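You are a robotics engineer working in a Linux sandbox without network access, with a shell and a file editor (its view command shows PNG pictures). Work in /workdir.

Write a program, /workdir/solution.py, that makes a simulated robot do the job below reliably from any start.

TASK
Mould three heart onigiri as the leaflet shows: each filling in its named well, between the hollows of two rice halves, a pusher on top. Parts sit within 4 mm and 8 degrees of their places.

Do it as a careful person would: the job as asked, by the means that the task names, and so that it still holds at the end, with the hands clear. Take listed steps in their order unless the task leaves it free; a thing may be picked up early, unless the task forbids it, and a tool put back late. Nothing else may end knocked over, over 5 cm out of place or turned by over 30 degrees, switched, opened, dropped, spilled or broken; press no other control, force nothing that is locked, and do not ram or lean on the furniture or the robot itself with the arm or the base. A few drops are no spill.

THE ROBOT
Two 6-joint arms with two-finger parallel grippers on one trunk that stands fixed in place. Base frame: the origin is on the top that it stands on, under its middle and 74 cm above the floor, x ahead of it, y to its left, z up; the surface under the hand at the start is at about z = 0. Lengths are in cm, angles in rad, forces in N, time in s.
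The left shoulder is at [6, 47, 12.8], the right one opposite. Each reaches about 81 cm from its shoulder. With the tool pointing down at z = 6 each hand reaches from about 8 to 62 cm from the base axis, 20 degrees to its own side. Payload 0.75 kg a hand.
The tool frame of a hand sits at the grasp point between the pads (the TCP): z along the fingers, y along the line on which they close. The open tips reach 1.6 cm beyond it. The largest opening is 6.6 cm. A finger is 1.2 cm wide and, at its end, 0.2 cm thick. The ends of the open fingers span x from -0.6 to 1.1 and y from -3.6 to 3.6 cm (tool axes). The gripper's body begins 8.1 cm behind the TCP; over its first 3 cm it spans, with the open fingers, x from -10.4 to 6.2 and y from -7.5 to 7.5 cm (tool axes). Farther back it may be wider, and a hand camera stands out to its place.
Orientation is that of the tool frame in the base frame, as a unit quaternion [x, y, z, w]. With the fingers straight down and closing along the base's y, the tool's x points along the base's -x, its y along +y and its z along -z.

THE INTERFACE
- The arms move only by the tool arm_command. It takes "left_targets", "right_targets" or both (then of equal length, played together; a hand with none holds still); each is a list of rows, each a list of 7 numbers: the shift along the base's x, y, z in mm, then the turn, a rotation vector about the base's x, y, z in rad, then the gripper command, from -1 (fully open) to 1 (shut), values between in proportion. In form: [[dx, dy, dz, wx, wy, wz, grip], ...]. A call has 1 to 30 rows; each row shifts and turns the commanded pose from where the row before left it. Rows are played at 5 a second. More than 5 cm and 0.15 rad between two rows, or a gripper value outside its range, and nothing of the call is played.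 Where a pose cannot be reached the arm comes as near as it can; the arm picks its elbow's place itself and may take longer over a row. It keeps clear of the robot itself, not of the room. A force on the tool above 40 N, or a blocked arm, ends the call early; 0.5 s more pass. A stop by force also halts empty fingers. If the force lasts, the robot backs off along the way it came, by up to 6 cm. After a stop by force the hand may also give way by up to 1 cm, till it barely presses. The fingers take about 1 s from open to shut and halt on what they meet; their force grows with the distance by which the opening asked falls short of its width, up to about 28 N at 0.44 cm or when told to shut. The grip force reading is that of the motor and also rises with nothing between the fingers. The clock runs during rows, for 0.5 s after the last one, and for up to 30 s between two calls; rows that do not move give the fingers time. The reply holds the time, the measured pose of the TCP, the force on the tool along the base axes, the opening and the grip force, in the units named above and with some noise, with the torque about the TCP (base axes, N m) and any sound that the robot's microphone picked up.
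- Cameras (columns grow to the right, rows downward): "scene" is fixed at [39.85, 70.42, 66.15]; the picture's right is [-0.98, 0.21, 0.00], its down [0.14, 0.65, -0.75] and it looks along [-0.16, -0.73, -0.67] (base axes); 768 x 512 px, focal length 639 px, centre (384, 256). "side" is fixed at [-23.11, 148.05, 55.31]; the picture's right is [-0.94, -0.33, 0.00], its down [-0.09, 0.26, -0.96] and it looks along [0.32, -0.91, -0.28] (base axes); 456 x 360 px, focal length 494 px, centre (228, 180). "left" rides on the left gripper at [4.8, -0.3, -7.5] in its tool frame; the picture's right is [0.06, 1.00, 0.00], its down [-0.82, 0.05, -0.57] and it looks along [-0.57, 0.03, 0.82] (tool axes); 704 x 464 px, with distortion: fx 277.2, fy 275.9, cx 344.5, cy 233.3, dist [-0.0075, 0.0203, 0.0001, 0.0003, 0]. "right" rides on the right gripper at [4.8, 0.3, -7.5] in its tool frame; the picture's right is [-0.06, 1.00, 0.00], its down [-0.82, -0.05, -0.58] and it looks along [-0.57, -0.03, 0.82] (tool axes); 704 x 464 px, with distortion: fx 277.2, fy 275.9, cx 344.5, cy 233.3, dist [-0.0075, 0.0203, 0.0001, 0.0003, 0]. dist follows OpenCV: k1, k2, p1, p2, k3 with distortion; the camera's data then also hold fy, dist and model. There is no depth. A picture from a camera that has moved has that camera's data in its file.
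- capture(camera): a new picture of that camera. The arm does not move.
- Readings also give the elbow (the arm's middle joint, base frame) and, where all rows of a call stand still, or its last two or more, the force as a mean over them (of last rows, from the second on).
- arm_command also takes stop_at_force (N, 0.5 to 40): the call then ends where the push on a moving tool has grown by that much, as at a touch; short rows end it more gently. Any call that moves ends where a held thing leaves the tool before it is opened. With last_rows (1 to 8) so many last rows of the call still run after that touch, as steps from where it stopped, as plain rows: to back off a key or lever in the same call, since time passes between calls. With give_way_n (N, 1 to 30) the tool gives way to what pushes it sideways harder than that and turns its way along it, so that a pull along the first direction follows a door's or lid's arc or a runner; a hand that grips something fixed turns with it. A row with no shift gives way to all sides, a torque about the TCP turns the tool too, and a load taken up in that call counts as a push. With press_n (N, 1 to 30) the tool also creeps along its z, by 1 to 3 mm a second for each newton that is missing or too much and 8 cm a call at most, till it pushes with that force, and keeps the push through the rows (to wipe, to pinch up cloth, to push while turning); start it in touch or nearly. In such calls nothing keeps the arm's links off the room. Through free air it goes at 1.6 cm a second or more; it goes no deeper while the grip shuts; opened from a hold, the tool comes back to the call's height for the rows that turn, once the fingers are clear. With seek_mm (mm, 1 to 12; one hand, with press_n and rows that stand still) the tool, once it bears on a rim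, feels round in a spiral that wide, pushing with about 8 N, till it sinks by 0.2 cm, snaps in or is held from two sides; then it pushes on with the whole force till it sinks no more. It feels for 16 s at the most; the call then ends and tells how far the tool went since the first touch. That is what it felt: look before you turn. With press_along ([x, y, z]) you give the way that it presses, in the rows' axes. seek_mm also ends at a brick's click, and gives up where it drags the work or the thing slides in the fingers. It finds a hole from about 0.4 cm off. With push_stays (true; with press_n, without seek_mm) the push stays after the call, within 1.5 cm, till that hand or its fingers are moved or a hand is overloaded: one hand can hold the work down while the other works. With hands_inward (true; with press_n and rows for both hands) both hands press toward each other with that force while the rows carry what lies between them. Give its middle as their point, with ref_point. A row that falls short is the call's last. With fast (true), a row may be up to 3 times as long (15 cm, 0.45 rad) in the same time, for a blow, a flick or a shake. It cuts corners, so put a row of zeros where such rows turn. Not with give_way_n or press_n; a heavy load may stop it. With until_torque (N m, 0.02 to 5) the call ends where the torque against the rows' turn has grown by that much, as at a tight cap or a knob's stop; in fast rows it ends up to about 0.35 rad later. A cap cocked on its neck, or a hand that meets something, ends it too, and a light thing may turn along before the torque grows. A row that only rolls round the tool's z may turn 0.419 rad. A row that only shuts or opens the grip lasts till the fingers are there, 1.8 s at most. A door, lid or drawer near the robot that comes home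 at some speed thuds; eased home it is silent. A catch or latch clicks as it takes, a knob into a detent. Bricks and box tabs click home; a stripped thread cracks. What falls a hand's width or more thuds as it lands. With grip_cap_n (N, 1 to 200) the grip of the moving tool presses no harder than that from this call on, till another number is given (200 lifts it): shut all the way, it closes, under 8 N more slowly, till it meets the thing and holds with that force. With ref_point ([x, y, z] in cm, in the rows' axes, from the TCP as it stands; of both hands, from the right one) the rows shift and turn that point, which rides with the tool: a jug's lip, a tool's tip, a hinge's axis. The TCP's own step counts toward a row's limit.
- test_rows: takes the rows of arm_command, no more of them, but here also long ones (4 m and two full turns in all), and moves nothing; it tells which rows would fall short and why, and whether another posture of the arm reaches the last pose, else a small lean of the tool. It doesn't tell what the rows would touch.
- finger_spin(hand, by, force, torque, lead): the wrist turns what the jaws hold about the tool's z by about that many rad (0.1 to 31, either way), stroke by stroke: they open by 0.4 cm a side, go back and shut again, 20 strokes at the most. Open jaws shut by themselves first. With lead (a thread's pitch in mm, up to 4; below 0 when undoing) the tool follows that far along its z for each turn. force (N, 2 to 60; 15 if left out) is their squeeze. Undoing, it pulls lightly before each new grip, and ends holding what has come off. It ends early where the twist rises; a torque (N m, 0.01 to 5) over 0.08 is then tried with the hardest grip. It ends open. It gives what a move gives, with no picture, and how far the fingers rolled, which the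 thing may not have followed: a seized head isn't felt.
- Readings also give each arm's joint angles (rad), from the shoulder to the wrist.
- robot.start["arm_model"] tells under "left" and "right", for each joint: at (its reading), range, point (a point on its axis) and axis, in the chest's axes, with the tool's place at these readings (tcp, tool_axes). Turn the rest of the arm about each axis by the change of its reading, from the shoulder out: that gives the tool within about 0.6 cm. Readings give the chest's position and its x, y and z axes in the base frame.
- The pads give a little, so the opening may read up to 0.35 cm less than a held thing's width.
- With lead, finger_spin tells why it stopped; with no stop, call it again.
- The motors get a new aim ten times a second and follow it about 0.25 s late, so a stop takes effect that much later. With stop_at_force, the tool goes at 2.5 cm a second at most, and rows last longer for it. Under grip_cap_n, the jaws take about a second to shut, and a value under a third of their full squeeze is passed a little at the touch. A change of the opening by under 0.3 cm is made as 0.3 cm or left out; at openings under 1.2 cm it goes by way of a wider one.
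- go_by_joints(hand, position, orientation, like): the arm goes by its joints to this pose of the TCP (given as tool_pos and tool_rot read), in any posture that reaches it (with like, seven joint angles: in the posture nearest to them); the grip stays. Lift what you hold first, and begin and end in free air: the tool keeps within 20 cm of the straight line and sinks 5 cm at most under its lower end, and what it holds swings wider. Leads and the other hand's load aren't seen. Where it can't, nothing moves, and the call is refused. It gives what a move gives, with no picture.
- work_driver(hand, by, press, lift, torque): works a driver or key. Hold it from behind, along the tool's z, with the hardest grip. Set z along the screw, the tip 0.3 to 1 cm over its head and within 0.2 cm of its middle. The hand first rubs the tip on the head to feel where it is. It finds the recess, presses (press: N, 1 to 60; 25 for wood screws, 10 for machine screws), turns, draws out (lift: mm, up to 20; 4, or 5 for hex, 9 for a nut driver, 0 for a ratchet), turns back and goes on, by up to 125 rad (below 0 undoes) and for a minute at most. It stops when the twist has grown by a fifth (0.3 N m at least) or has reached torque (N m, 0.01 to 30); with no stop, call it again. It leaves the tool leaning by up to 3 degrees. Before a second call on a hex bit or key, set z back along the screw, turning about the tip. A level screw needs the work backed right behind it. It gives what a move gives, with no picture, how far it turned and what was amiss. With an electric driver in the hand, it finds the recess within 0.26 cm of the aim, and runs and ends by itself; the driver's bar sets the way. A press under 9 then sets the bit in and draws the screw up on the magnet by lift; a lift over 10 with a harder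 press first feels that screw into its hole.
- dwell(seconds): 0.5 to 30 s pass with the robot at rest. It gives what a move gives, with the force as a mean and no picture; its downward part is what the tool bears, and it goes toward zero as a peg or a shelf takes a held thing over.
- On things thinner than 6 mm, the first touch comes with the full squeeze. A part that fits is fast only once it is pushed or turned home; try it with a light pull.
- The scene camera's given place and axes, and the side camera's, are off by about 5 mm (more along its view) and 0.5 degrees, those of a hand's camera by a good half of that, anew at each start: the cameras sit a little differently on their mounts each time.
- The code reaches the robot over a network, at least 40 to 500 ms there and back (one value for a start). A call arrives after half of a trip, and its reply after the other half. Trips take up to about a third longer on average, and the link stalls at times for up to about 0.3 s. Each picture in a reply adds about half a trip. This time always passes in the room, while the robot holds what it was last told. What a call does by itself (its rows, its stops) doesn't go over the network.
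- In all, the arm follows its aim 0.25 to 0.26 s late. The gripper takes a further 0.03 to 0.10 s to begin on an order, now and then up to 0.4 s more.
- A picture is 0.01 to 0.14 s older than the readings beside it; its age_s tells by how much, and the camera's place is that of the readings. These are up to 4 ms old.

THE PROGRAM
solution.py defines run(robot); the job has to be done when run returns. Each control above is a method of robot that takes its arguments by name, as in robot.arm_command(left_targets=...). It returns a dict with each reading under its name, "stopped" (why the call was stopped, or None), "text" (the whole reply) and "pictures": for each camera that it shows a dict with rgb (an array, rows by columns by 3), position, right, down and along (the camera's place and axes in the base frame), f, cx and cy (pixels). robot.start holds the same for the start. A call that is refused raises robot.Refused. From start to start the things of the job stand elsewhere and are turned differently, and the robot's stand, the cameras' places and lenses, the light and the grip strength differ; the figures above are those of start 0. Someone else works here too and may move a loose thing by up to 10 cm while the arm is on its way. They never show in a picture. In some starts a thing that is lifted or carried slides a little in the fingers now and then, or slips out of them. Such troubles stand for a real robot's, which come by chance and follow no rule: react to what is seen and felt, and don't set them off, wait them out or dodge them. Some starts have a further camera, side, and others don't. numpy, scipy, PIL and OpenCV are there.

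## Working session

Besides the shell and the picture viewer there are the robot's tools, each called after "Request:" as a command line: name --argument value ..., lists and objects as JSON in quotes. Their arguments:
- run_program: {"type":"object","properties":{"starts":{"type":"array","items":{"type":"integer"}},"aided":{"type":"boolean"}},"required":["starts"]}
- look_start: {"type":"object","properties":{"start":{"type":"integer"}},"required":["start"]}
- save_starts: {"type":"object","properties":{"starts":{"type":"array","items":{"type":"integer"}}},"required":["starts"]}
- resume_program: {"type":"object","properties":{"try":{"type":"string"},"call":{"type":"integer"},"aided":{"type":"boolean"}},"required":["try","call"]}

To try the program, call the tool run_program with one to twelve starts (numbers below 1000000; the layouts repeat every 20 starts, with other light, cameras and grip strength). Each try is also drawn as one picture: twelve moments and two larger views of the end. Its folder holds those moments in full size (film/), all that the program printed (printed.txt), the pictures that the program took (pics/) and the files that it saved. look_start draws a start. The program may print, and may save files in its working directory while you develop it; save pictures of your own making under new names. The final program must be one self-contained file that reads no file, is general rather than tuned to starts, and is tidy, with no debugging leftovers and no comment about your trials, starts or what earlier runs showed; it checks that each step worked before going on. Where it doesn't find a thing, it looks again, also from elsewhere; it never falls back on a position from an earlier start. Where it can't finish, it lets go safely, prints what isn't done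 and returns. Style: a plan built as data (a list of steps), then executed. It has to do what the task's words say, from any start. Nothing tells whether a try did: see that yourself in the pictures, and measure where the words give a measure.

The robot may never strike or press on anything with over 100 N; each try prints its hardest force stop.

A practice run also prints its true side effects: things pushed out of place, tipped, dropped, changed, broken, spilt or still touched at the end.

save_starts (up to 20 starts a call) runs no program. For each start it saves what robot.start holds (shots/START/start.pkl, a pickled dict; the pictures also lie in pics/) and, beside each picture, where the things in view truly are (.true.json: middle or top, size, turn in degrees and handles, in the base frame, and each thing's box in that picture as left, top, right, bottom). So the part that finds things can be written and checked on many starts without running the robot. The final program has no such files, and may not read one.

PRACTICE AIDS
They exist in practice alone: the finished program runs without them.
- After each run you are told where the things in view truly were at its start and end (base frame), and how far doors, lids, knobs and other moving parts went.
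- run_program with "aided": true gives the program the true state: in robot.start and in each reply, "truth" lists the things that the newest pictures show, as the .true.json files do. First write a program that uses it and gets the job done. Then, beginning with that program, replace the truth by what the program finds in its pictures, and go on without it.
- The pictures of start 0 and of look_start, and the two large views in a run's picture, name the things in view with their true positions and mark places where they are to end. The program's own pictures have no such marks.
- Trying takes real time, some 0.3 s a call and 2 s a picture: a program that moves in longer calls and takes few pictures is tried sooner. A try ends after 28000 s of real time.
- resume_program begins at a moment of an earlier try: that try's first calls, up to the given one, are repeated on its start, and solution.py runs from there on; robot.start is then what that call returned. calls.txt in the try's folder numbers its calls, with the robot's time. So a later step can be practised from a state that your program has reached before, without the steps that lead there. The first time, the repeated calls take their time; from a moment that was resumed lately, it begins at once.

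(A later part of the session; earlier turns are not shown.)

Request:
run_program --starts '[40,41,42,46,48,49,51,52,54,55,56,57]' --aided true

```text
start 40: the program ran to its end; ended at 609 s after 373 calls; force stops 0; side effects: none; picture: runs/009_start40/film.png
truly, at the start (base frame, cm): triple heart mould middle [28.9, -2.5, 2.6], turned -70.0 degrees; rice heart half middle [25.5, 20.7, 1.2], turned -90.0 degrees; rice heart half middle [26.2, 30.3, 1.2], turned 81.0 degrees; plum filling middle [35.4, -22.7, 1.2], turned -90.0 degrees; heart pusher middle [27.1, -32.5, 2.2], turned -96.0 degrees; rice heart half middle [33.8, 20.1, 1.2], turned -99.0 degrees; rice heart half middle [34.5, 29.6, 1.2], turned 88.0 degrees; salmon filling middle [42.4, -22.7, 1.2], turned -90.0 degrees; heart pusher middle [35.4, -32.5, 2.2], turned -87.0 degrees; rice heart half middle [42.1, 19.5, 1.2], turned -92.0 degrees; rice heart half middle [42.8, 29.0, 1.2], turned 90.0 degrees; kelp filling middle [28.4, -22.7, 1.2], turned -90.0 degrees; heart pusher middle [43.7, -32.5, 2.2], turned -83.0 degrees; black rice tray middle [34.2, 24.9, 0.7], turned -94.0 degrees; teal filling tray middle [35.4, -28.5, 0.7], turned -90.0 degrees; onigiri leaflet middle [60.6, -1.5, 13.3], turned -91.0 degrees
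truly, at the end (base frame, cm): triple heart mould middle [28.9, -2.5, 2.6], turned -70.0 degrees; rice heart half middle [27.2, 4.6, 1.8], turned -71.0 degrees; rice heart half middle [27.2, 4.7, 3.4], turned 110.0 degrees; plum filling middle [27.1, 4.7, 2.5], turned -48.0 degrees; heart pusher middle [27.1, 4.8, 6.0], turned -70.0 degrees; rice heart half middle [29.6, -2.2, 1.8], turned -71.0 degrees; rice heart half middle [29.5, -2.3, 3.4], turned 109.0 degrees; salmon filling middle [29.6, -2.2, 2.5], turned -65.0 degrees; heart pusher middle [29.6, -2.3, 6.0], turned -71.0 degrees; rice heart half middle [32.0, -9.2, 1.8], turned -70.0 degrees; rice heart half middle [32.1, -9.2, 3.4], turned 109.0 degrees; heart pusher middle [32.1, -9.2, 6.0], turned -70.0 degrees; napkin middle [31.1, 45.6, 2.3], its own corners [[32.0, 44.0, 0.1], [40.3, 47.2, 0.2], [25.2, 47.5, 5.3], [21.7, 49.9, 0.1]], 15% lying open; teal filling tray middle [35.4, -28.5, 0.7], turned -90.0 degrees; black rice tray middle [34.2, 24.9, 0.7], turned -94.0 degrees
[34] t=19 lower half>plum h132 t5 seated | [0.04 0.12 1.8 ] yaw -1 tilt 0
[62] t=65 lower half>salmon h-48 t10 seated | [-0.04  0.02  1.8 ] yaw -1 tilt 0
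[89] t=107 lower half>kelp h48 t25 seated | [-0.03 -0.12  1.8 ] yaw 0 tilt 0
[130] t=179 plum>plum h165 t10 seated | [0.01 0.03 2.5 ] yaw 22 tilt 0
[160] t=230 salmon>salmon h45 t5 seated | [-0.04  0.02  2.5 ] yaw 5 tilt 0
[190] t=282 kelp>kelp h270 t15 seated | [ 0.03 -0.25  2.5 ] yaw -5 tilt 0
[223] t=333 upper half>plum h132 t5 seated | [0.04 0.12 3.4 ] yaw -180 tilt 180
[252] t=378 upper half>salmon h-48 t10 seated | [ 0.02 -0.11  3.4 ] yaw 179 tilt 180
[283] t=421 upper half>kelp h-48 t30 seated | [ 0.   -0.03  3.4 ] yaw 179 tilt 180
[317] t=474 pusher>plum h105 t15 seated | [-0.09  0.06  6.  ] yaw 0 tilt 0
[344] t=522 pusher>salmon h45 t5 seated | [ 0.05 -0.02  6.  ] yaw -1 tilt 0
[372] t=562 pusher>kelp h345 t5 seated | [ 0.   -0.03  6.  ] yaw 0 tilt 0
[373] real 2099 sim 609

start 41: the program ran to its end; ended at 524 s after 391 calls; force stops 0; side effects: none; picture: runs/009_start41/film.png
truly, at the start (base frame, cm): triple heart mould middle [32.5, 0.9, 2.6], turned -150.0 degrees; rice heart half middle [24.9, 20.3, 1.2], turned -83.0 degrees; rice heart half middle [24.4, 29.9, 1.2], turned 88.0 degrees; plum filling middle [35.1, -23.4, 1.2], turned -93.0 degrees; heart pusher middle [26.2, -32.8, 2.2], turned -99.0 degrees; rice heart half middle [33.2, 20.8, 1.2], turned -92.0 degrees; rice heart half middle [32.7, 30.3, 1.2], turned 95.0 degrees; salmon filling middle [42.1, -23.8, 1.2], turned -93.0 degrees; heart pusher middle [34.5, -33.2, 2.2], turned -90.0 degrees; rice heart half middle [41.5, 21.2, 1.2], turned -85.0 degrees; rice heart half middle [41.0, 30.8, 1.2], turned 97.0 degrees; kelp filling middle [28.1, -23.1, 1.2], turned -93.0 degrees; heart pusher middle [42.8, -33.6, 2.2], turned -86.0 degrees; black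 rice tray middle [33.0, 25.6, 0.7], turned -87.0 degrees; teal filling tray middle [34.8, -29.2, 0.7], turned -93.0 degrees; onigiri leaflet middle [60.6, -5.5, 13.3], turned -89.0 degrees
truly, at the end (base frame, cm): triple heart mould middle [32.5, 0.9, 2.6], turned -150.0 degrees; rice heart half middle [26.5, -3.3, 1.8], turned -150.0 degrees; rice heart half middle [26.5, -3.4, 3.4], turned 31.0 degrees; plum filling middle [39.5, 3.9, 2.5], turned -76.0 degrees; heart pusher middle [32.8, 0.2, 6.0], turned -150.0 degrees; rice heart half middle [32.9, 0.4, 1.8], turned -150.0 degrees; rice heart half middle [32.8, 0.3, 3.4], turned 30.0 degrees; salmon filling middle [32.9, 0.1, 2.5], turned -59.0 degrees; heart pusher middle [26.5, -3.5, 6.0], turned -149.0 degrees; rice heart half middle [39.3, 4.0, 1.8], turned -149.0 degrees; rice heart half middle [39.4, 4.0, 3.4], turned 31.0 degrees; heart pusher middle [39.3, 3.9, 6.0], turned -150.0 degrees; napkin middle [31.2, 45.6, 2.3], its own corners [[32.0, 44.0, 0.1], [40.3, 47.2, 0.2], [25.2, 47.5, 5.3], [21.7, 49.9, 0.1]], 15% lying open; teal filling tray middle [34.8, -29.2, 0.7], turned -93.0 degrees; black rice tray middle [33.0, 25.6, 0.7], turned -87.0 degrees
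[34] t=22 lower half>plum h132 t10 seated | [ 0.04 -0.08  1.8 ] yaw 1 tilt 0
[60] t=59 lower half>salmon h132 t10 seated | [-0.1  -0.11  1.8 ] yaw 0 tilt 0
[91] t=90 lower half>kelp h132 t10 seated | [-0.09 -0.11  1.8 ] yaw 0 tilt 0
[138] t=148 plum>plum h240 t20 seated | [-0.17  0.16  2.5 ] yaw 75 tilt 0
[169] t=197 salmon>salmon h270 t20 seated | [0.   0.06 2.5 ] yaw 91 tilt 0
[198] t=235 kelp>kelp h270 t20 seated | [0.09 0.02 2.5 ] yaw 91 tilt 0
[230] t=277 upper half>plum h132 t10 seated | [-0.05 -0.03  3.4 ] yaw -179 tilt 180
[259] t=313 upper half>salmon h132 t10 seated | [ 0.04 -0.08  3.4 ] yaw -180 tilt 180
[291] t=348 upper half>kelp h132 t10 seated | [-0.04 -0.02  3.4 ] yaw -179 tilt 180
[326] t=398 pusher>plum h225 t25 seated | [0.   0.06 6.  ] yaw 0 tilt 0
[360] t=437 pusher>salmon h240 t10 seated | [0.09 0.01 6.  ] yaw 0 tilt 0
[390] t=480 pusher>kelp h15 t5 seated | [0.01 0.07 6.  ] yaw 1 tilt 0
[391] real 1868 sim 524

start 42: the program ran to its end; ended at 500 s after 389 calls; force stops 0; side effects: none; picture: runs/009_start42/film.png
truly, at the start (base frame, cm): triple heart mould middle [33.7, -2.8, 2.6], turned -80.0 degrees; rice heart half middle [25.7, 19.3, 1.2], turned -90.0 degrees; rice heart half middle [26.3, 28.9, 1.2], turned 81.0 degrees; plum filling middle [34.8, -24.1, 1.2], turned -97.0 degrees; heart pusher middle [25.3, -32.8, 2.2], turned -103.0 degrees; rice heart half middle [34.0, 18.8, 1.2], turned -99.0 degrees; rice heart half middle [34.6, 28.4, 1.2], turned 88.0 degrees; salmon filling middle [41.8, -25.0, 1.2], turned -97.0 degrees; heart pusher middle [33.5, -33.9, 2.2], turned -94.0 degrees; rice heart half middle [42.3, 18.3, 1.2], turned -92.0 degrees; rice heart half middle [42.9, 27.9, 1.2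], turned 90.0 degrees; kelp filling middle [27.9, -23.3, 1.2], turned -97.0 degrees; heart pusher middle [41.8, -34.9, 2.2], turned -90.0 degrees; black rice tray middle [34.3, 23.6, 0.7], turned -94.0 degrees; teal filling tray middle [34.1, -29.9, 0.7], turned -97.0 degrees; onigiri leaflet middle [60.9, 0.5, 13.3], turned -92.0 degrees
truly, at the end (base frame, cm): triple heart mould middle [33.7, -2.8, 2.6], turned -80.0 degrees; rice heart half middle [33.1, 4.6, 1.8], turned -79.0 degrees; rice heart half middle [33.1, 4.7, 3.4], turned 101.0 degrees; heart pusher middle [33.1, 4.7, 6.0], turned -80.0 degrees; rice heart half middle [34.5, -2.5, 1.8], turned -81.0 degrees; rice heart half middle [35.8, -9.8, 3.4], turned 101.0 degrees; heart pusher middle [34.4, -2.7, 6.0], turned -80.0 degrees; rice heart half middle [35.8, -9.8, 1.8], turned -80.0 degrees; rice heart half middle [34.4, -2.6, 3.4], turned 100.0 degrees; kelp filling middle [35.9, -10.0, 2.5], turned -82.0 degrees; heart pusher middle [35.8, -9.9, 6.0], turned -79.0 degrees; napkin middle [31.1, 45.6, 2.3], its own corners [[32.0, 44.0, 0.1], [40.3, 47.2, 0.1], [25.2, 47.5, 5.3], [21.7, 49.9, 0.1]], 15% lying open; teal filling tray middle [34.1, -29.9, 0.7], turned -97.0 degrees; black rice tray middle [34.3, 23.6, 0.7], turned -94.0 degrees
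[35] t=18 lower half>plum h132 t5 seated | [-0.   -0.05  1.8 ] yaw 1 tilt 0
[65] t=54 lower half>salmon h-48 t20 seated | [-0.06  0.08  1.8 ] yaw -1 tilt 0
[102] t=89 lower half>kelp h0 t30 seated | [-0.13  0.11  1.8 ] yaw 0 tilt 0
[140] t=140 plum>plum h165 t15 seated | [0.02 0.05 2.5 ] yaw 21 tilt 0
[173] t=179 salmon>salmon h45 t5 seated | [-0.04  0.18  2.5 ] yaw 12 tilt 0
[204] t=222 kelp>kelp h270 t15 seated | [0.08 0.17 2.5 ] yaw -2 tilt 0
[235] t=264 upper half>plum h132 t5 seated | [-0.1  -0.03  3.4 ] yaw -179 tilt 180
[266] t=296 upper half>salmon h48 t15 seated | [-0.08 -0.02  3.4 ] yaw -180 tilt 180
[294] t=343 upper half>kelp h0 t30 seated | [-0.13  0.11  3.4 ] yaw -179 tilt 180
[325] t=386 pusher>plum h120 t15 seated | [-0.1  -0.03  6.  ] yaw 0 tilt 0
[359] t=423 pusher>salmon h90 t5 seated | [ 0.02 -0.04  6.  ] yaw 0 tilt 0
[388] t=461 pusher>kelp h0 t5 seated | [-0.03  0.09  6.  ] yaw 1 tilt 0
[389] real 1799 sim 500

start 46: the program ran to its end; ended at 499 s after 389 calls; force stops 0; side effects: none; picture: runs/009_start46/film.png
truly, at the start (base frame, cm): triple heart mould middle [28.7, -2.5, 2.6], turned -96.0 degrees; rice heart half middle [25.4, 18.9, 1.2], turned -74.0 degrees; rice heart half middle [23.5, 28.3, 1.2], turned 97.0 degrees; plum filling middle [35.4, -22.7, 1.2], turned -90.0 degrees; heart pusher middle [27.1, -32.5, 2.2], turned -96.0 degrees; rice heart half middle [33.5, 20.6, 1.2], turned -83.0 degrees; rice heart half middle [31.6, 30.0, 1.2], turned 104.0 degrees; salmon filling middle [42.4, -22.7, 1.2], turned -90.0 degrees; heart pusher middle [35.4, -32.5, 2.2], turned -87.0 degrees; rice heart half middle [41.7, 22.3, 1.2], turned -76.0 degrees; rice heart half middle [39.7, 31.7, 1.2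], turned 106.0 degrees; kelp filling middle [28.4, -22.7, 1.2], turned -90.0 degrees; heart pusher middle [43.7, -32.5, 2.2], turned -83.0 degrees; black rice tray middle [32.6, 25.3, 0.7], turned -78.0 degrees; teal filling tray middle [35.4, -28.5, 0.7], turned -90.0 degrees; onigiri leaflet middle [60.5, -2.2, 13.3], turned -91.0 degrees
truly, at the end (base frame, cm): triple heart mould middle [28.7, -2.6, 2.6], turned -96.0 degrees; rice heart half middle [29.4, -2.7, 1.8], turned -95.0 degrees; rice heart half middle [29.6, -2.6, 3.4], turned 84.0 degrees; plum filling middle [30.1, 4.7, 2.5], turned -52.0 degrees; heart pusher middle [30.2, 4.7, 6.0], turned -99.0 degrees; rice heart half middle [30.2, 4.7, 1.8], turned -96.0 degrees; rice heart half middle [30.2, 4.6, 3.4], turned 84.0 degrees; salmon filling middle [29.4, -2.7, 2.5], turned -33.0 degrees; heart pusher middle [29.3, -2.6, 6.0], turned -97.0 degrees; rice heart half middle [28.6, -9.9, 1.8], turned -97.0 degrees; rice heart half middle [28.6, -9.9, 3.4], turned 83.0 degrees; heart pusher middle [28.7, -10.0, 6.0], turned -96.0 degrees; napkin middle [31.1, 45.6, 2.3], its own corners [[32.0, 44.0, 0.1], [40.3, 47.2, 0.2], [25.2, 47.5, 5.3], [21.7, 49.9, 0.1]], 15% lying open; teal filling tray middle [35.4, -28.5, 0.7], turned -90.0 degrees; black rice tray middle [32.6, 25.3, 0.7], turned -78.0 degrees
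[31]    slid [0.   0.   0.12]
[40] t=17 lower half>plum h132 t5 seated | [-0.03 -0.02  1.8 ] yaw 0 tilt 0
[70] t=60 lower half>salmon h48 t15 seated | [0.02 0.06 1.8 ] yaw 0 tilt 0
[99] t=92 lower half>kelp h0 t25 seated | [-0.12 -0.08  1.8 ] yaw -1 tilt 0
[124]    slid [-0.03  0.    0.09]
[127]    slid [-0.03  0.   -0.03]
[139] t=146 plum>plum h135 t15 seated | [-0.02 -0.12  2.5 ] yaw 44 tilt 0
[171] t=194 salmon>salmon h270 t15 seated | [0.02 0.06 2.5 ] yaw 63 tilt 0
[198] t=238 kelp>kelp h270 t15 seated | [0.07 0.04 2.5 ] yaw 10 tilt 0
[227] t=272 upper half>plum h132 t5 seated | [ 0.07 -0.01  3.4 ] yaw -180 tilt 180
[262] t=304 upper half>salmon h0 t10 seated | [-0.09  0.15  3.4 ] yaw -180 tilt 180
[295] t=345 upper half>kelp h0 t25 seated | [-0.12 -0.08  3.4 ] yaw 179 tilt 180
[328] t=385 pusher>plum h180 t15 seated | [-0.03 -0.02  6.  ] yaw -3 tilt 0
[361] t=421 pusher>salmon h60 t5 seated | [-0.06 -0.15  6.  ] yaw -1 tilt 0
[388] t=464 pusher>kelp h330 t5 seated | [-0.03  0.03  6.  ] yaw 0 tilt 0
[389] real 1811 sim 499

start 48: the program ran to its end; ended at 604 s after 450 calls; force stops 0; side effects: none; picture: runs/009_start48/film.png
truly, at the start (base frame, cm): triple heart mould middle [31.2, -3.4, 2.6], turned 170.0 degrees; rice heart half middle [25.9, 20.5, 1.2], turned -89.0 degrees; rice heart half middle [26.3, 30.1, 1.2], turned 82.0 degrees; plum filling middle [34.6, -24.4, 1.2], turned -89.0 degrees; heart pusher middle [26.4, -34.3, 2.2], turned -95.0 degrees; rice heart half middle [34.1, 20.1, 1.2], turned -98.0 degrees; rice heart half middle [34.6, 29.7, 1.2], turned 89.0 degrees; salmon filling middle [41.6, -24.3, 1.2], turned -89.0 degrees; heart pusher middle [34.7, -34.2, 2.2], turned -86.0 degrees; rice heart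 half middle [42.4, 19.7, 1.2], turned -91.0 degrees; rice heart half middle [42.9, 29.3, 1.2], turned 91.0 degrees; kelp filling middle [27.6, -24.5, 1.2], turned -89.0 degrees; heart pusher middle [43.0, -34.1, 2.2], turned -82.0 degrees; black rice tray middle [34.4, 24.9, 0.7], turned -93.0 degrees; teal filling tray middle [34.7, -30.2, 0.7], turned -89.0 degrees; onigiri leaflet middle [61.1, -3.6, 13.3], turned -90.0 degrees
truly, at the end (base frame, cm): triple heart mould middle [31.2, -3.6, 2.6], turned 170.0 degrees; rice heart half middle [23.9, -3.1, 1.8], turned 169.0 degrees; rice heart half middle [23.8, -2.9, 3.4], turned -10.0 degrees; heart pusher middle [38.3, -5.7, 6.0], turned 171.0 degrees; rice heart half middle [31.1, -4.4, 1.8], turned 170.0 degrees; rice heart half middle [38.2, -5.6, 3.4], turned -10.0 degrees; heart pusher middle [31.0, -4.4, 6.0], turned 170.0 degrees; rice heart half middle [38.3, -5.5, 1.8], turned 171.0 degrees; rice heart half middle [31.1, -4.2, 3.4], turned -11.0 degrees; heart pusher middle [23.8, -3.0, 6.0], turned 170.0 degrees; napkin middle [31.1, 45.6, 2.3], its own corners [[32.0, 44.0, 0.1], [40.3, 47.2, 0.2], [25.2, 47.5, 5.3], [21.7, 49.9, 0.1]], 15% lying open; teal filling tray middle [34.7, -30.2, 0.7], turned -89.0 degrees; black rice tray middle [34.4, 24.9, 0.7], turned -93.0 degrees
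[18] the left arm stopped: stopped in row 4 (left hand): the held thing left the tool; the commanded pose is now the measured one
[55] t=59 lower half>plum h180 t30 seated | [ 0.07 -0.11  1.8 ] yaw 1 tilt 0
[87] t=96 lower half>salmon h180 t20 seated | [-0.02 -0.04  1.8 ] yaw 0 tilt 0
[121] t=134 lower half>kelp h-132 t5 seated | [-0.11  0.03  1.8 ] yaw -1 tilt 0
[157] t=193 plum>plum h270 t20 seated | [-0.07  0.07  2.5 ] yaw 97 tilt 0
[189] t=227 salmon>salmon h270 t20 seated | [0.06 0.08 2.5 ] yaw 90 tilt 0
[219] t=262 kelp>kelp h270 t20 seated | [0.08 0.06 2.5 ] yaw 90 tilt 0
[225] the upper half is not where it was
[242] the left arm stopped: stopped in row 4 (left hand): the held thing left the tool; the commanded pose is now the measured one
[279] t=359 upper half>plum h180 t30 seated | [ 0.05 -0.01  3.4 ] yaw -180 tilt 180
[318] t=396 upper half>salmon h180 t20 seated | [-0.01 -0.14  3.4 ] yaw 179 tilt 180
[352] t=440 upper half>kelp h-132 t5 seated | [ 0.02 -0.15  3.4 ] yaw -180 tilt 180
[386] t=490 pusher>plum h285 t5 seated | [0.03 0.09 6.  ] yaw 1 tilt 0
[420] t=524 pusher>salmon h15 t5 seated | [0.06 0.08 6.  ] yaw 0 tilt 0
[449] t=566 pusher>kelp h0 t5 seated | [ 0.   -0.05  6.  ] yaw 0 tilt 0
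[450] real 2146 sim 604

start 49: the program ran to its end; ended at 491 s after 384 calls; force stops 0; side effects: none; picture: runs/009_start49/film.png
truly, at the start (base frame, cm): triple heart mould middle [33.2, -1.6, 2.6], turned -77.0 degrees; rice heart half middle [24.5, 20.4, 1.2], turned -88.0 degrees; rice heart half middle [24.9, 30.0, 1.2], turned 83.0 degrees; plum filling middle [33.8, -22.8, 1.2], turned -86.0 degrees; heart pusher middle [26.2, -33.1, 2.2], turned -92.0 degrees; rice heart half middle [32.8, 20.1, 1.2], turned -97.0 degrees; rice heart half middle [33.2, 29.7, 1.2], turned 90.0 degrees; salmon filling middle [40.8, -22.3, 1.2], turned -86.0 degrees; heart pusher middle [34.4, -32.6, 2.2], turned -83.0 degrees; rice heart half middle [41.1, 19.8, 1.2], turned -90.0 degrees; rice heart half middle [41.5, 29.3, 1.2], turned 92.0 degrees; kelp filling middle [26.8, -23.3, 1.2], turned -86.0 degrees; heart pusher middle [42.7, -32.0, 2.2], turned -79.0 degrees; black rice tray middle [33.1, 24.9, 0.7], turned -92.0 degrees; teal filling tray middle [34.2, -28.6, 0.7], turned -86.0 degrees; onigiri leaflet middle [62.1, -2.6, 13.3], turned -90.0 degrees
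truly, at the end (base frame, cm): triple heart mould middle [33.2, -1.6, 2.6], turned -77.0 degrees; rice heart half middle [32.3, 5.7, 3.4], turned 104.0 degrees; plum filling middle [32.3, 5.8, 2.5], turned -57.0 degrees; heart pusher middle [32.2, 5.7, 6.0], turned -77.0 degrees; rice heart half middle [33.9, -1.3, 1.8], turned -78.0 degrees; rice heart half middle [35.6, -8.5, 3.4], turned 103.0 degrees; salmon filling middle [33.8, -1.1, 2.6], turned -65.0 degrees; heart pusher middle [33.9, -1.5, 6.0], turned -77.0 degrees; rice heart half middle [35.6, -8.5, 1.8], turned -77.0 degrees; rice heart half middle [33.8, -1.3, 3.4], turned 103.0 degrees; heart pusher middle [35.5, -8.7, 6.0], turned -77.0 degrees; napkin middle [31.2, 45.6, 2.3], its own corners [[32.0, 44.0, 0.1], [40.3, 47.2, 0.2], [25.3, 47.8, 5.1], [21.7, 49.9, 0.1]], 15% lying open; teal filling tray middle [34.2, -28.6, 0.7], turned -86.0 degrees; black rice tray middle [33.1, 24.9, 0.7], turned -92.0 degrees
[35] t=18 lower half>plum h132 t5 seated | [-0.02  0.04  1.8 ] yaw 1 tilt 0
[39] the lower half is not where it was
[71] t=72 lower half>salmon h-48 t20 seated | [-0.13  0.    1.8 ] yaw -1 tilt 0
[98] t=102 lower half>kelp h0 t30 seated | [-0.13  0.04  1.8 ] yaw 0 tilt 0
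[144] t=146 plum>plum h165 t15 seated | [-0.02  0.04  2.5 ] yaw 20 tilt 0
[172] t=191 salmon>salmon h165 t10 seated | [-0.33  0.05  2.6 ] yaw 9 tilt 42
[203] t=226 kelp>kelp h270 t15 seated | [0.09 0.09 2.5 ] yaw 4 tilt 0
[232] t=268 upper half>plum h132 t5 seated | [0.07 0.02 3.4 ] yaw -179 tilt 180
[260] t=300 upper half>salmon h-48 t20 seated | [-0.16 -0.09  3.4 ] yaw -180 tilt 180
[287] t=334 upper half>kelp h0 t30 seated | [-0.13  0.04  3.4 ] yaw -180 tilt 180
[321] t=370 pusher>plum h165 t20 seated | [ 0.05 -0.08  6.  ] yaw 0 tilt 0
[349] t=409 pusher>salmon h165 t5 seated | [ 0.06 -0.04  6.  ] yaw 0 tilt 0
[383] t=443 pusher>kelp h345 t5 seated | [ 0.05 -0.1   6.  ] yaw 0 tilt 0
[384] real 1832 sim 491

start 51: the program ran to its end; ended at 571 s after 395 calls; force stops 0; side effects: none; picture: runs/009_start51/film.png
truly, at the start (base frame, cm): triple heart mould middle [29.6, -1.2, 2.6], turned -88.0 degrees; rice heart half middle [27.1, 19.7, 1.2], turned -86.0 degrees; rice heart half middle [27.0, 29.3, 1.2], turned 85.0 degrees; plum filling middle [33.4, -22.6, 1.2], turned -87.0 degrees; heart pusher middle [25.6, -32.8, 2.2], turned -93.0 degrees; rice heart half middle [35.1, 22.2, 1.2], turned 7.0 degrees; rice heart half middle [35.3, 29.3, 1.2], turned 92.0 degrees; salmon filling middle [40.4, -22.2, 1.2], turned -87.0 degrees; heart pusher middle [33.9, -32.4, 2.2], turned -84.0 degrees; rice heart half middle [43.7, 19.7, 1.2], turned -88.0 degrees; rice heart half middle [43.6, 29.3, 1.2], turned 94.0 degrees; kelp filling middle [26.4, -23.0, 1.2], turned -87.0 degrees; heart pusher middle [42.2, -31.9, 2.2], turned -80.0 degrees; teal filling tray middle [33.7, -28.4, 0.7], turned -87.0 degrees; black rice tray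 middle [35.4, 24.5, 0.7], turned -90.0 degrees; onigiri leaflet middle [61.0, -1.9, 13.3], turned -92.0 degrees
truly, at the end (base frame, cm): triple heart mould middle [29.6, -1.2, 2.6], turned -88.0 degrees; rice heart half middle [30.1, 6.3, 1.8], turned -88.0 degrees; rice heart half middle [30.1, 6.3, 3.4], turned 93.0 degrees; plum filling middle [30.1, 6.2, 2.5], turned -41.0 degrees; heart pusher middle [30.0, 6.3, 6.0], turned -88.0 degrees; rice heart half middle [30.4, -1.1, 1.8], turned -88.0 degrees; rice heart half middle [30.5, -1.2, 3.4], turned 92.0 degrees; salmon filling middle [30.4, -1.2, 2.5], turned -77.0 degrees; heart pusher middle [30.4, -1.2, 6.0], turned -88.0 degrees; rice heart half middle [30.7, -8.4, 1.8], turned -90.0 degrees; rice heart half middle [30.7, -8.4, 3.4], turned 92.0 degrees; heart pusher middle [30.8, -8.5, 6.0], turned -87.0 degrees; napkin middle [31.1, 45.6, 2.3], its own corners [[32.0, 44.0, 0.1], [40.3, 47.2, 0.2], [25.2, 47.5, 5.3], [21.7, 49.9, 0.1]], 15% lying open; teal filling tray middle [33.7, -28.4, 0.7], turned -87.0 degrees; black rice tray middle [35.4, 24.5, 0.7], turned -90.0 degrees
[41] t=21 lower half>plum h132 t5 seated | [-0.09  0.02  1.8 ] yaw 0 tilt 0
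[72] t=65 lower half>salmon h48 t5 seated | [-0.08 -0.04  1.8 ] yaw 0 tilt 0
[104] t=102 lower half>kelp h0 t25 seated | [-0.06  0.1   1.8 ] yaw -2 tilt 0
[137] t=162 plum>plum h135 t20 seated | [0.01 0.01 2.5 ] yaw 47 tilt 0
[166] t=206 salmon>salmon h45 t5 seated | [0.03 0.05 2.5 ] yaw 11 tilt 0
[193] t=247 kelp>kelp h270 t20 seated | [-0.06  0.1   2.5 ] yaw -16 tilt 0
[199] the upper half is not where it was
[237] t=313 upper half>plum h132 t5 seated | [0.01 0.01 3.4 ] yaw -179 tilt 180
[266] t=355 upper half>salmon h-48 t10 seated | [0.03 0.05 3.4 ] yaw -180 tilt 180
[296] t=392 upper half>kelp h48 t20 seated | [-0.16  0.1   3.4 ] yaw -180 tilt 180
[331] t=447 pusher>plum h180 t20 seated | [-0.09 -0.08  6.  ] yaw 0 tilt 0
[363] t=488 pusher>salmon h180 t5 seated | [0.03 0.05 6.  ] yaw 0 tilt 0
[394] t=526 pusher>kelp h330 t5 seated | [-0.05  0.2   6.  ] yaw 1 tilt 0
[395] real 2000 sim 571

start 52: the program ran to its end; ended at 626 s after 365 calls; force stops 0; side effects: none; picture: runs/009_start52/film.png
truly, at the start (base frame, cm): triple heart mould middle [33.9, 0.9, 2.6], turned -29.0 degrees; rice heart half middle [26.1, 20.3, 1.2], turned -88.0 degrees; rice heart half middle [26.5, 29.9, 1.2], turned 83.0 degrees; plum filling middle [32.9, -22.6, 1.2], turned -85.0 degrees; heart pusher middle [25.5, -33.1, 2.2], turned -91.0 degrees; rice heart half middle [34.4, 19.9, 1.2], turned -97.0 degrees; rice heart half middle [34.8, 29.5, 1.2], turned 90.0 degrees; salmon filling middle [39.9, -21.9, 1.2], turned -85.0 degrees; heart pusher middle [33.3, -30.4, 2.2], turned -95.0 degrees; rice heart half middle [42.7, 19.6, 1.2], turned -90.0 degrees; rice heart half middle [43.1, 29.2, 1.2], turned 92.0 degrees; kelp filling middle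 [25.9, -23.2, 1.2], turned -85.0 degrees; heart pusher middle [42.0, -31.5, 2.2], turned -78.0 degrees; black rice tray middle [34.7, 24.7, 0.7], turned -92.0 degrees; teal filling tray middle [33.4, -28.3, 0.7], turned -85.0 degrees; onigiri leaflet middle [61.3, -4.4, 13.3], turned -89.0 degrees
truly, at the end (base frame, cm): triple heart mould middle [33.9, 0.9, 2.6], turned -29.0 degrees; rice heart half middle [27.8, 5.3, 1.8], turned -32.0 degrees; rice heart half middle [27.8, 5.3, 3.4], turned 151.0 degrees; plum filling middle [27.7, 5.5, 2.5], turned -67.0 degrees; heart pusher middle [40.8, -2.0, 6.0], turned -29.0 degrees; rice heart half middle [34.2, 1.6, 1.8], turned -30.0 degrees; rice heart half middle [34.2, 1.7, 3.4], turned 151.0 degrees; heart pusher middle [34.2, 1.5, 6.0], turned -29.0 degrees; rice heart half middle [40.6, -1.9, 1.8], turned -31.0 degrees; rice heart half middle [40.6, -2.0, 3.4], turned 151.0 degrees; kelp filling middle [40.6, -1.9, 2.6], turned -84.0 degrees; heart pusher middle [27.7, 5.2, 6.0], turned -29.0 degrees; napkin middle [31.2, 45.6, 2.3], its own corners [[32.0, 44.0, 0.1], [40.3, 47.2, 0.2], [25.2, 47.5, 5.3], [21.7, 49.9, 0.1]], 15% lying open; teal filling tray middle [33.4, -28.3, 0.7], turned -85.0 degrees; black rice tray middle [34.7, 24.7, 0.7], turned -92.0 degrees
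[33] t=20 lower half>plum h132 t5 seated | [-0.02 -0.16  1.8 ] yaw 0 tilt 0
[59] t=66 lower half>salmon h-48 t10 seated | [-0.08  0.01  1.8 ] yaw -1 tilt 0
[85] t=107 lower half>kelp h0 t25 seated | [-0.17  0.05  1.8 ] yaw -2 tilt 0
[127] t=176 plum>plum h135 t10 seated | [-0.12  0.01  2.5 ] yaw -32 tilt 0
[161] t=229 salmon>salmon h150 t15 seated | [0.1  0.11 2.5 ] yaw -16 tilt 0
[192] t=280 kelp>kelp h30 t15 seated | [-0.41  0.27  2.6 ] yaw -45 tilt 49
[224] t=348 upper half>plum h132 t5 seated | [-0.08  0.15  3.4 ] yaw -180 tilt 180
[249] t=391 upper half>salmon h-48 t10 seated | [-0.13  0.1   3.4 ] yaw -180 tilt 180
[277] t=430 upper half>kelp h-48 t25 seated | [-0.12 -0.03  3.4 ] yaw -180 tilt 180
[307] t=478 pusher>plum h120 t15 seated | [-0.12  0.01  6.  ] yaw 0 tilt 0
[334] t=522 pusher>salmon h60 t15 seated | [-0.03 -0.07  6.  ] yaw 0 tilt 0
[363] t=570 pusher>kelp h45 t15 seated | [0.05 0.06 6.  ] yaw 0 tilt 0
[365] real 2205 sim 626

start 54: the program ran to its end; ended at 506 s after 372 calls; force stops 0; side effects: none; picture: runs/009_start54/film.png
truly, at the start (base frame, cm): triple heart mould middle [32.2, -3.2, 2.6], turned -82.0 degrees; rice heart half middle [25.6, 18.8, 1.2], turned -81.0 degrees; rice heart half middle [24.8, 28.4, 1.2], turned 90.0 degrees; plum filling middle [35.4, -22.7, 1.2], turned -90.0 degrees; heart pusher middle [27.1, -32.5, 2.2], turned -96.0 degrees; rice heart half middle [33.9, 19.5, 1.2], turned -90.0 degrees; rice heart half middle [33.0, 29.1, 1.2], turned 97.0 degrees; salmon filling middle [42.4, -22.7, 1.2], turned -90.0 degrees; heart pusher middle [34.5, -33.4, 2.2], turned 173.0 degrees; rice heart half middle [42.1, 20.2, 1.2], turned -83.0 degrees; rice heart half middle [41.3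, 29.8, 1.2], turned 99.0 degrees; kelp filling middle [28.4, -22.7, 1.2], turned -90.0 degrees; heart pusher middle [43.7, -32.5, 2.2], turned -83.0 degrees; black rice tray middle [33.5, 24.3, 0.7], turned -85.0 degrees; teal filling tray middle [35.4, -28.5, 0.7], turned -90.0 degrees; onigiri leaflet middle [61.2, -2.0, 13.3], turned -89.0 degrees
truly, at the end (base frame, cm): triple heart mould middle [32.2, -3.2, 2.6], turned -82.0 degrees; rice heart half middle [32.0, 4.3, 1.8], turned -83.0 degrees; rice heart half middle [31.9, 4.3, 3.4], turned 98.0 degrees; plum filling middle [31.9, 4.2, 2.5], turned -59.0 degrees; heart pusher middle [31.9, 4.2, 6.0], turned -82.0 degrees; rice heart half middle [34.0, -10.3, 1.8], turned -83.0 degrees; rice heart half middle [32.8, -3.0, 3.4], turned 98.0 degrees; heart pusher middle [34.0, -10.4, 6.0], turned -82.0 degrees; rice heart half middle [33.0, -3.2, 1.8], turned -83.0 degrees; rice heart half middle [34.0, -10.5, 3.4], turned 97.0 degrees; kelp filling middle [34.0, -10.4, 2.5], turned -70.0 degrees; heart pusher middle [33.0, -3.1, 6.0], turned -83.0 degrees; napkin middle [31.1, 45.6, 2.3], its own corners [[32.0, 44.0, 0.1], [40.3, 47.2, 0.2], [25.2, 47.5, 5.3], [21.7, 49.9, 0.1]], 15% lying open; teal filling tray middle [35.4, -28.5, 0.7], turned -90.0 degrees; black rice tray middle [33.5, 24.3, 0.7], turned -85.0 degrees
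[32] t=20 lower half>plum h48 t5 seated | [ 0.02 -0.01  1.8 ] yaw -1 tilt 0
[58] t=58 lower half>salmon h0 t15 seated | [0.11 0.05 1.8 ] yaw -1 tilt 0
[89] t=94 lower half>kelp h0 t30 seated | [-0.11  0.05  1.8 ] yaw 0 tilt 0
[126] t=147 plum>plum h165 t10 seated | [ 0.02 -0.01  2.5 ] yaw 23 tilt 0
[158] t=185 salmon>salmon h45 t5 seated | [-0.09  0.08  2.5 ] yaw 12 tilt 0
[188] t=230 kelp>kelp h270 t20 seated | [-0.01  0.04  2.5 ] yaw 13 tilt 0
[218] t=274 upper half>plum h-48 t5 seated | [-0.08  0.    3.4 ] yaw -180 tilt 180
[246] t=304 upper half>salmon h0 t15 seated | [-0.11 -0.12  3.4 ] yaw -180 tilt 180
[273] t=335 upper half>kelp h0 t30 seated | [0.09 0.02 3.4 ] yaw 179 tilt 180
[305] t=376 pusher>plum h165 t15 seated | [ 0.02 -0.01  6.  ] yaw 0 tilt 0
[336] t=412 pusher>salmon h75 t5 seated | [0.01 0.06 6.  ] yaw -1 tilt 0
[371] t=457 pusher>kelp h315 t5 seated | [-0.01  0.04  6.  ] yaw 0 tilt 0
[372] real 1846 sim 506

start 55: the program ran to its end; ended at 512 s after 377 calls; force stops 0; side effects: none; picture: runs/009_start55/film.png
truly, at the start (base frame, cm): triple heart mould middle [28.1, -1.5, 2.6], turned -82.0 degrees; rice heart half middle [25.3, 19.6, 1.2], turned -84.0 degrees; rice heart half middle [24.9, 29.2, 1.2], turned 87.0 degrees; plum filling middle [35.4, -22.7, 1.2], turned -90.0 degrees; heart pusher middle [27.1, -32.5, 2.2], turned -96.0 degrees; rice heart half middle [33.6, 19.9, 1.2], turned -93.0 degrees; rice heart half middle [33.2, 29.5, 1.2], turned 94.0 degrees; salmon filling middle [42.4, -22.7, 1.2], turned -90.0 degrees; heart pusher middle [35.4, -32.5, 2.2], turned -87.0 degrees; rice heart half middle [41.9, 20.2, 1.2], turned -86.0 degrees; rice heart half middle [41.5, 29.8, 1.2], turned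 96.0 degrees; kelp filling middle [28.4, -22.7, 1.2], turned -90.0 degrees; heart pusher middle [43.7, -32.5, 2.2], turned -83.0 degrees; teal filling tray middle [35.4, -28.5, 0.7], turned -90.0 degrees; black rice tray middle [33.4, 24.7, 0.7], turned -88.0 degrees; onigiri leaflet middle [60.9, -3.3, 13.3], turned -88.0 degrees
truly, at the end (base frame, cm): triple heart mould middle [28.1, -1.5, 2.6], turned -82.0 degrees; rice heart half middle [27.7, 6.0, 3.4], turned 98.0 degrees; plum filling middle [27.8, 5.9, 2.5], turned -67.0 degrees; heart pusher middle [27.8, 5.8, 6.0], turned -81.0 degrees; rice heart half middle [29.9, -8.8, 1.8], turned -82.0 degrees; rice heart half middle [28.8, -1.4, 3.4], turned 99.0 degrees; salmon filling middle [28.9, -1.3, 2.5], turned -73.0 degrees; heart pusher middle [28.8, -1.5, 6.0], turned -82.0 degrees; rice heart half middle [28.8, -1.4, 1.8], turned -81.0 degrees; rice heart half middle [29.9, -8.6, 3.4], turned 98.0 degrees; heart pusher middle [29.9, -8.7, 6.0], turned -81.0 degrees; napkin middle [31.2, 45.6, 2.3], its own corners [[32.0, 44.0, 0.1], [40.3, 47.2, 0.2], [25.2, 47.5, 5.3], [21.7, 49.9, 0.1]], 15% lying open; teal filling tray middle [35.4, -28.5, 0.7], turned -90.0 degrees; black rice tray middle [33.4, 24.7, 0.7], turned -88.0 degrees
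[34] t=19 lower half>plum h132 t5 seated | [ 0.01 -0.11  1.8 ] yaw 1 tilt 0
[71] t=56 lower half>salmon h-48 t10 seated | [-0.   -0.04  1.8 ] yaw 1 tilt 0
[102] t=100 lower half>kelp h0 t25 seated | [0.09 0.02 1.8 ] yaw 0 tilt 0
[135] t=148 plum>plum h165 t10 seated | [-0.08  0.    2.5 ] yaw 15 tilt 0
[167] t=183 salmon>salmon h45 t5 seated | [-0.09  0.08  2.5 ] yaw 9 tilt 0
[195] t=228 kelp>kelp h270 t20 seated | [-0.01  0.04  2.5 ] yaw -18 tilt 0
[230] t=269 upper half>plum h132 t5 seated | [-0.09 -0.1   3.4 ] yaw -180 tilt 180
[258] t=307 upper half>salmon h-48 t10 seated | [-0.   -0.04  3.4 ] yaw -179 tilt 180
[275]    slid [0.06 0.   0.09]
[283]    slid [0. 0. 0.]
[287] t=341 upper half>kelp h48 t20 seated | [-0.11  0.05  3.4 ] yaw -180 tilt 180
[319] t=393 pusher>plum h180 t15 seated | [ 0.12 -0.03  6.  ] yaw 1 tilt 0
[348] t=429 pusher>salmon h75 t5 seated | [ 0.1  -0.05  6.  ] yaw 0 tilt 0
[376] t=472 pusher>kelp h345 t5 seated | [-0.01  0.04  6.  ] yaw 1 tilt 0
[377] real 1796 sim 512

start 56: the program ran to its end; ended at 607 s after 404 calls; force stops 0; side effects: none; picture: runs/009_start56/film.png
truly, at the start (base frame, cm): triple heart mould middle [36.4, -6.2, 2.6], turned -78.0 degrees; rice heart half middle [27.1, 14.7, 1.2], turned -86.0 degrees; rice heart half middle [27.1, 24.3, 1.2], turned 85.0 degrees; plum filling middle [32.9, -27.7, 1.2], turned -84.0 degrees; heart pusher middle [25.6, -38.2, 2.2], turned -90.0 degrees; rice heart half middle [35.4, 14.7, 1.2], turned -95.0 degrees; rice heart half middle [35.4, 24.3, 1.2], turned 92.0 degrees; salmon filling middle [39.9, -27.0, 1.2], turned -84.0 degrees; heart pusher middle [33.8, -37.4, 2.2], turned -81.0 degrees; rice heart half middle [43.7, 14.7, 1.2],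 turned -88.0 degrees; rice heart half middle [43.7, 24.3, 1.2], turned 94.0 degrees; kelp filling middle [25.9, -28.4, 1.2], turned -84.0 degrees; heart pusher middle [42.1, -36.6, 2.2], turned -77.0 degrees; teal filling tray middle [33.5, -33.4, 0.7], turned -84.0 degrees; black rice tray middle [35.4, 19.5, 0.7], turned -90.0 degrees; onigiri leaflet middle [61.7, -5.7, 13.3], turned -89.0 degrees
truly, at the end (base frame, cm): triple heart mould middle [36.4, -6.2, 2.6], turned -78.0 degrees; rice heart half middle [35.6, 1.1, 1.8], turned -77.0 degrees; rice heart half middle [38.7, -13.3, 3.4], turned 103.0 degrees; plum filling middle [35.6, 1.2, 2.5], turned -64.0 degrees; heart pusher middle [35.6, 1.1, 6.0], turned -78.0 degrees; rice heart half middle [38.5, -13.3, 1.8], turned -79.0 degrees; rice heart half middle [35.6, 1.1, 3.4], turned 102.0 degrees; salmon filling middle [37.3, -6.1, 2.5], turned -75.0 degrees; heart pusher middle [37.1, -6.0, 6.0], turned -78.0 degrees; rice heart half middle [37.0, -6.0, 1.8], turned -80.0 degrees; rice heart half middle [37.2, -6.1, 3.4], turned 101.0 degrees; kelp filling middle [38.7, -13.3, 2.5], turned -58.0 degrees; heart pusher middle [38.7, -13.2, 6.0], turned -78.0 degrees; napkin middle [31.2, 40.7, 2.2], its own corners [[32.0, 39.0, 0.1], [40.3, 42.2, 0.2], [25.3, 43.0, 4.8], [21.7, 44.9, 0.1]], 15% lying open; teal filling tray middle [33.5, -33.4, 0.7], turned -84.0 degrees; black rice tray middle [35.4, 19.5, 0.7], turned -90.0 degrees
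[38] t=21 lower half>plum h48 t10 seated | [-0.01  0.01  1.8 ] yaw 1 tilt 0
[43] the lower half is not where it was
[78] t=95 lower half>salmon h0 t25 seated | [-0.07 -0.12  1.8 ] yaw -1 tilt 0
[104] t=132 lower half>kelp h0 t35 seated | [-0.01 -0.17  1.8 ] yaw -1 tilt 0
[154] t=186 plum>plum h165 t10 seated | [-0.01  0.01  2.5 ] yaw 14 tilt 0
[186] t=241 salmon>salmon h45 t5 seated | [0.07 0.06 2.5 ] yaw 3 tilt 0
[221] t=293 kelp>kelp h270 t15 seated | [0.05 0.13 2.5 ] yaw 20 tilt 0
[251] t=349 upper half>plum h-48 t15 seated | [ 0.08 -0.01  3.4 ] yaw -180 tilt 180
[281] t=384 upper half>salmon h0 t25 seated | [0.07 0.06 3.4 ] yaw 179 tilt 180
[309] t=422 upper half>kelp h0 t35 seated | [0.03 0.03 3.4 ] yaw -179 tilt 180
[340] t=470 pusher>plum h165 t15 seated | [ 0.08 -0.01  6.  ] yaw 0 tilt 0
[368] t=511 pusher>salmon h60 t5 seated | [-0.05 -0.02  6.  ] yaw 0 tilt 0
[403] t=557 pusher>kelp h345 t5 seated | [-0.06  0.05  6.  ] yaw 0 tilt 0
[404] real 2117 sim 607

start 57: the program ran to its end; ended at 624 s after 375 calls; force stops 0; side effects: none; picture: runs/009_start57/film.png
truly, at the start (base frame, cm): triple heart mould middle [36.9, -2.5, 2.6], turned -89.0 degrees; rice heart half middle [26.0, 20.0, 1.2], turned -83.0 degrees; rice heart half middle [25.4, 29.5, 1.2], turned 88.0 degrees; plum filling middle [33.5, -22.6, 1.2], turned -87.0 degrees; heart pusher middle [25.8, -32.9, 2.2], turned -93.0 degrees; rice heart half middle [34.3, 20.5, 1.2], turned -92.0 degrees; rice heart half middle [33.7, 30.0, 1.2], turned 95.0 degrees; salmon filling middle [40.5, -22.2, 1.2], turned -87.0 degrees; heart pusher middle [34.6, -29.9, 2.2], turned -105.0 degrees; rice heart half middle [42.6, 21.0, 1.2], turned -85.0 degrees; rice heart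 half middle [42.0, 30.5, 1.2], turned 97.0 degrees; kelp filling middle [26.5, -23.0, 1.2], turned -87.0 degrees; heart pusher middle [42.3, -31.9, 2.2], turned -80.0 degrees; teal filling tray middle [33.8, -28.4, 0.7], turned -87.0 degrees; black rice tray middle [34.0, 25.2, 0.7], turned -87.0 degrees; onigiri leaflet middle [61.0, 2.4, 13.3], turned -92.0 degrees
truly, at the end (base frame, cm): triple heart mould middle [36.9, -2.5, 2.6], turned -89.0 degrees; rice heart half middle [37.4, 4.9, 1.8], turned -90.0 degrees; rice heart half middle [37.5, 5.1, 3.4], turned 90.0 degrees; heart pusher middle [37.5, 4.8, 6.0], turned -89.0 degrees; rice heart half middle [37.7, -9.8, 1.8], turned -90.0 degrees; rice heart half middle [37.7, -9.7, 3.4], turned 90.0 degrees; salmon filling middle [37.5, -2.6, 2.5], turned -65.0 degrees; heart pusher middle [37.6, -2.5, 6.0], turned -89.0 degrees; rice heart half middle [37.6, -2.5, 1.8], turned -90.0 degrees; rice heart half middle [37.5, -2.5, 3.4], turned 90.0 degrees; kelp filling middle [37.8, -9.9, 2.5], turned -87.0 degrees; heart pusher middle [37.8, -9.8, 6.0], turned -89.0 degrees; napkin middle [31.3, 45.6, 2.0], its own corners [[32.0, 44.0, 0.1], [40.3, 47.2, 0.2], [25.6, 48.2, 4.4], [21.7, 49.9, 0.1]], 15% lying open; teal filling tray middle [33.8, -28.4, 0.7], turned -87.0 degrees; black rice tray middle [34.0, 25.3, 0.7], turned -87.0 degrees
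[33] t=19 lower half>plum h-48 t5 seated | [-0.   -0.12  1.8 ] yaw -1 tilt 0
[65] t=61 lower half>salmon h0 t20 seated | [ 0.11 -0.05  1.8 ] yaw -1 tilt 0
[100] t=109 lower half>kelp h0 t35 seated | [0.02 0.03 1.8 ] yaw -1 tilt 0
[137] t=181 plum>plum h165 t20 seated | [ 0.1  -0.02  2.5 ] yaw 151 tilt 0
[166] t=236 salmon>salmon h165 t10 seated | [ 0.11 -0.15  2.5 ] yaw 24 tilt 0
[195] t=280 kelp>kelp h270 t15 seated | [ 0.12 -0.08  2.5 ] yaw 4 tilt 0
[225] t=333 upper half>plum h-48 t5 seated | [-0.1  -0.01  3.4 ] yaw -180 tilt 180
[255] t=373 upper half>salmon h0 t20 seated | [ 0.01 -0.15  3.4 ] yaw 179 tilt 180
[284] t=421 upper half>kelp h0 t35 seated | [-0.08 -0.07  3.4 ] yaw 179 tilt 180
[317] t=476 pusher>plum h165 t20 seated | [ 0.1  -0.02  6.  ] yaw 0 tilt 0
[344] t=523 pusher>salmon h105 t10 seated | [ 0.01 -0.05  6.  ] yaw 0 tilt 0
[374] t=573 pusher>kelp h345 t5 seated | [-0.08  0.03  6.  ] yaw 0 tilt 0
[375] real 2246 sim 624
```

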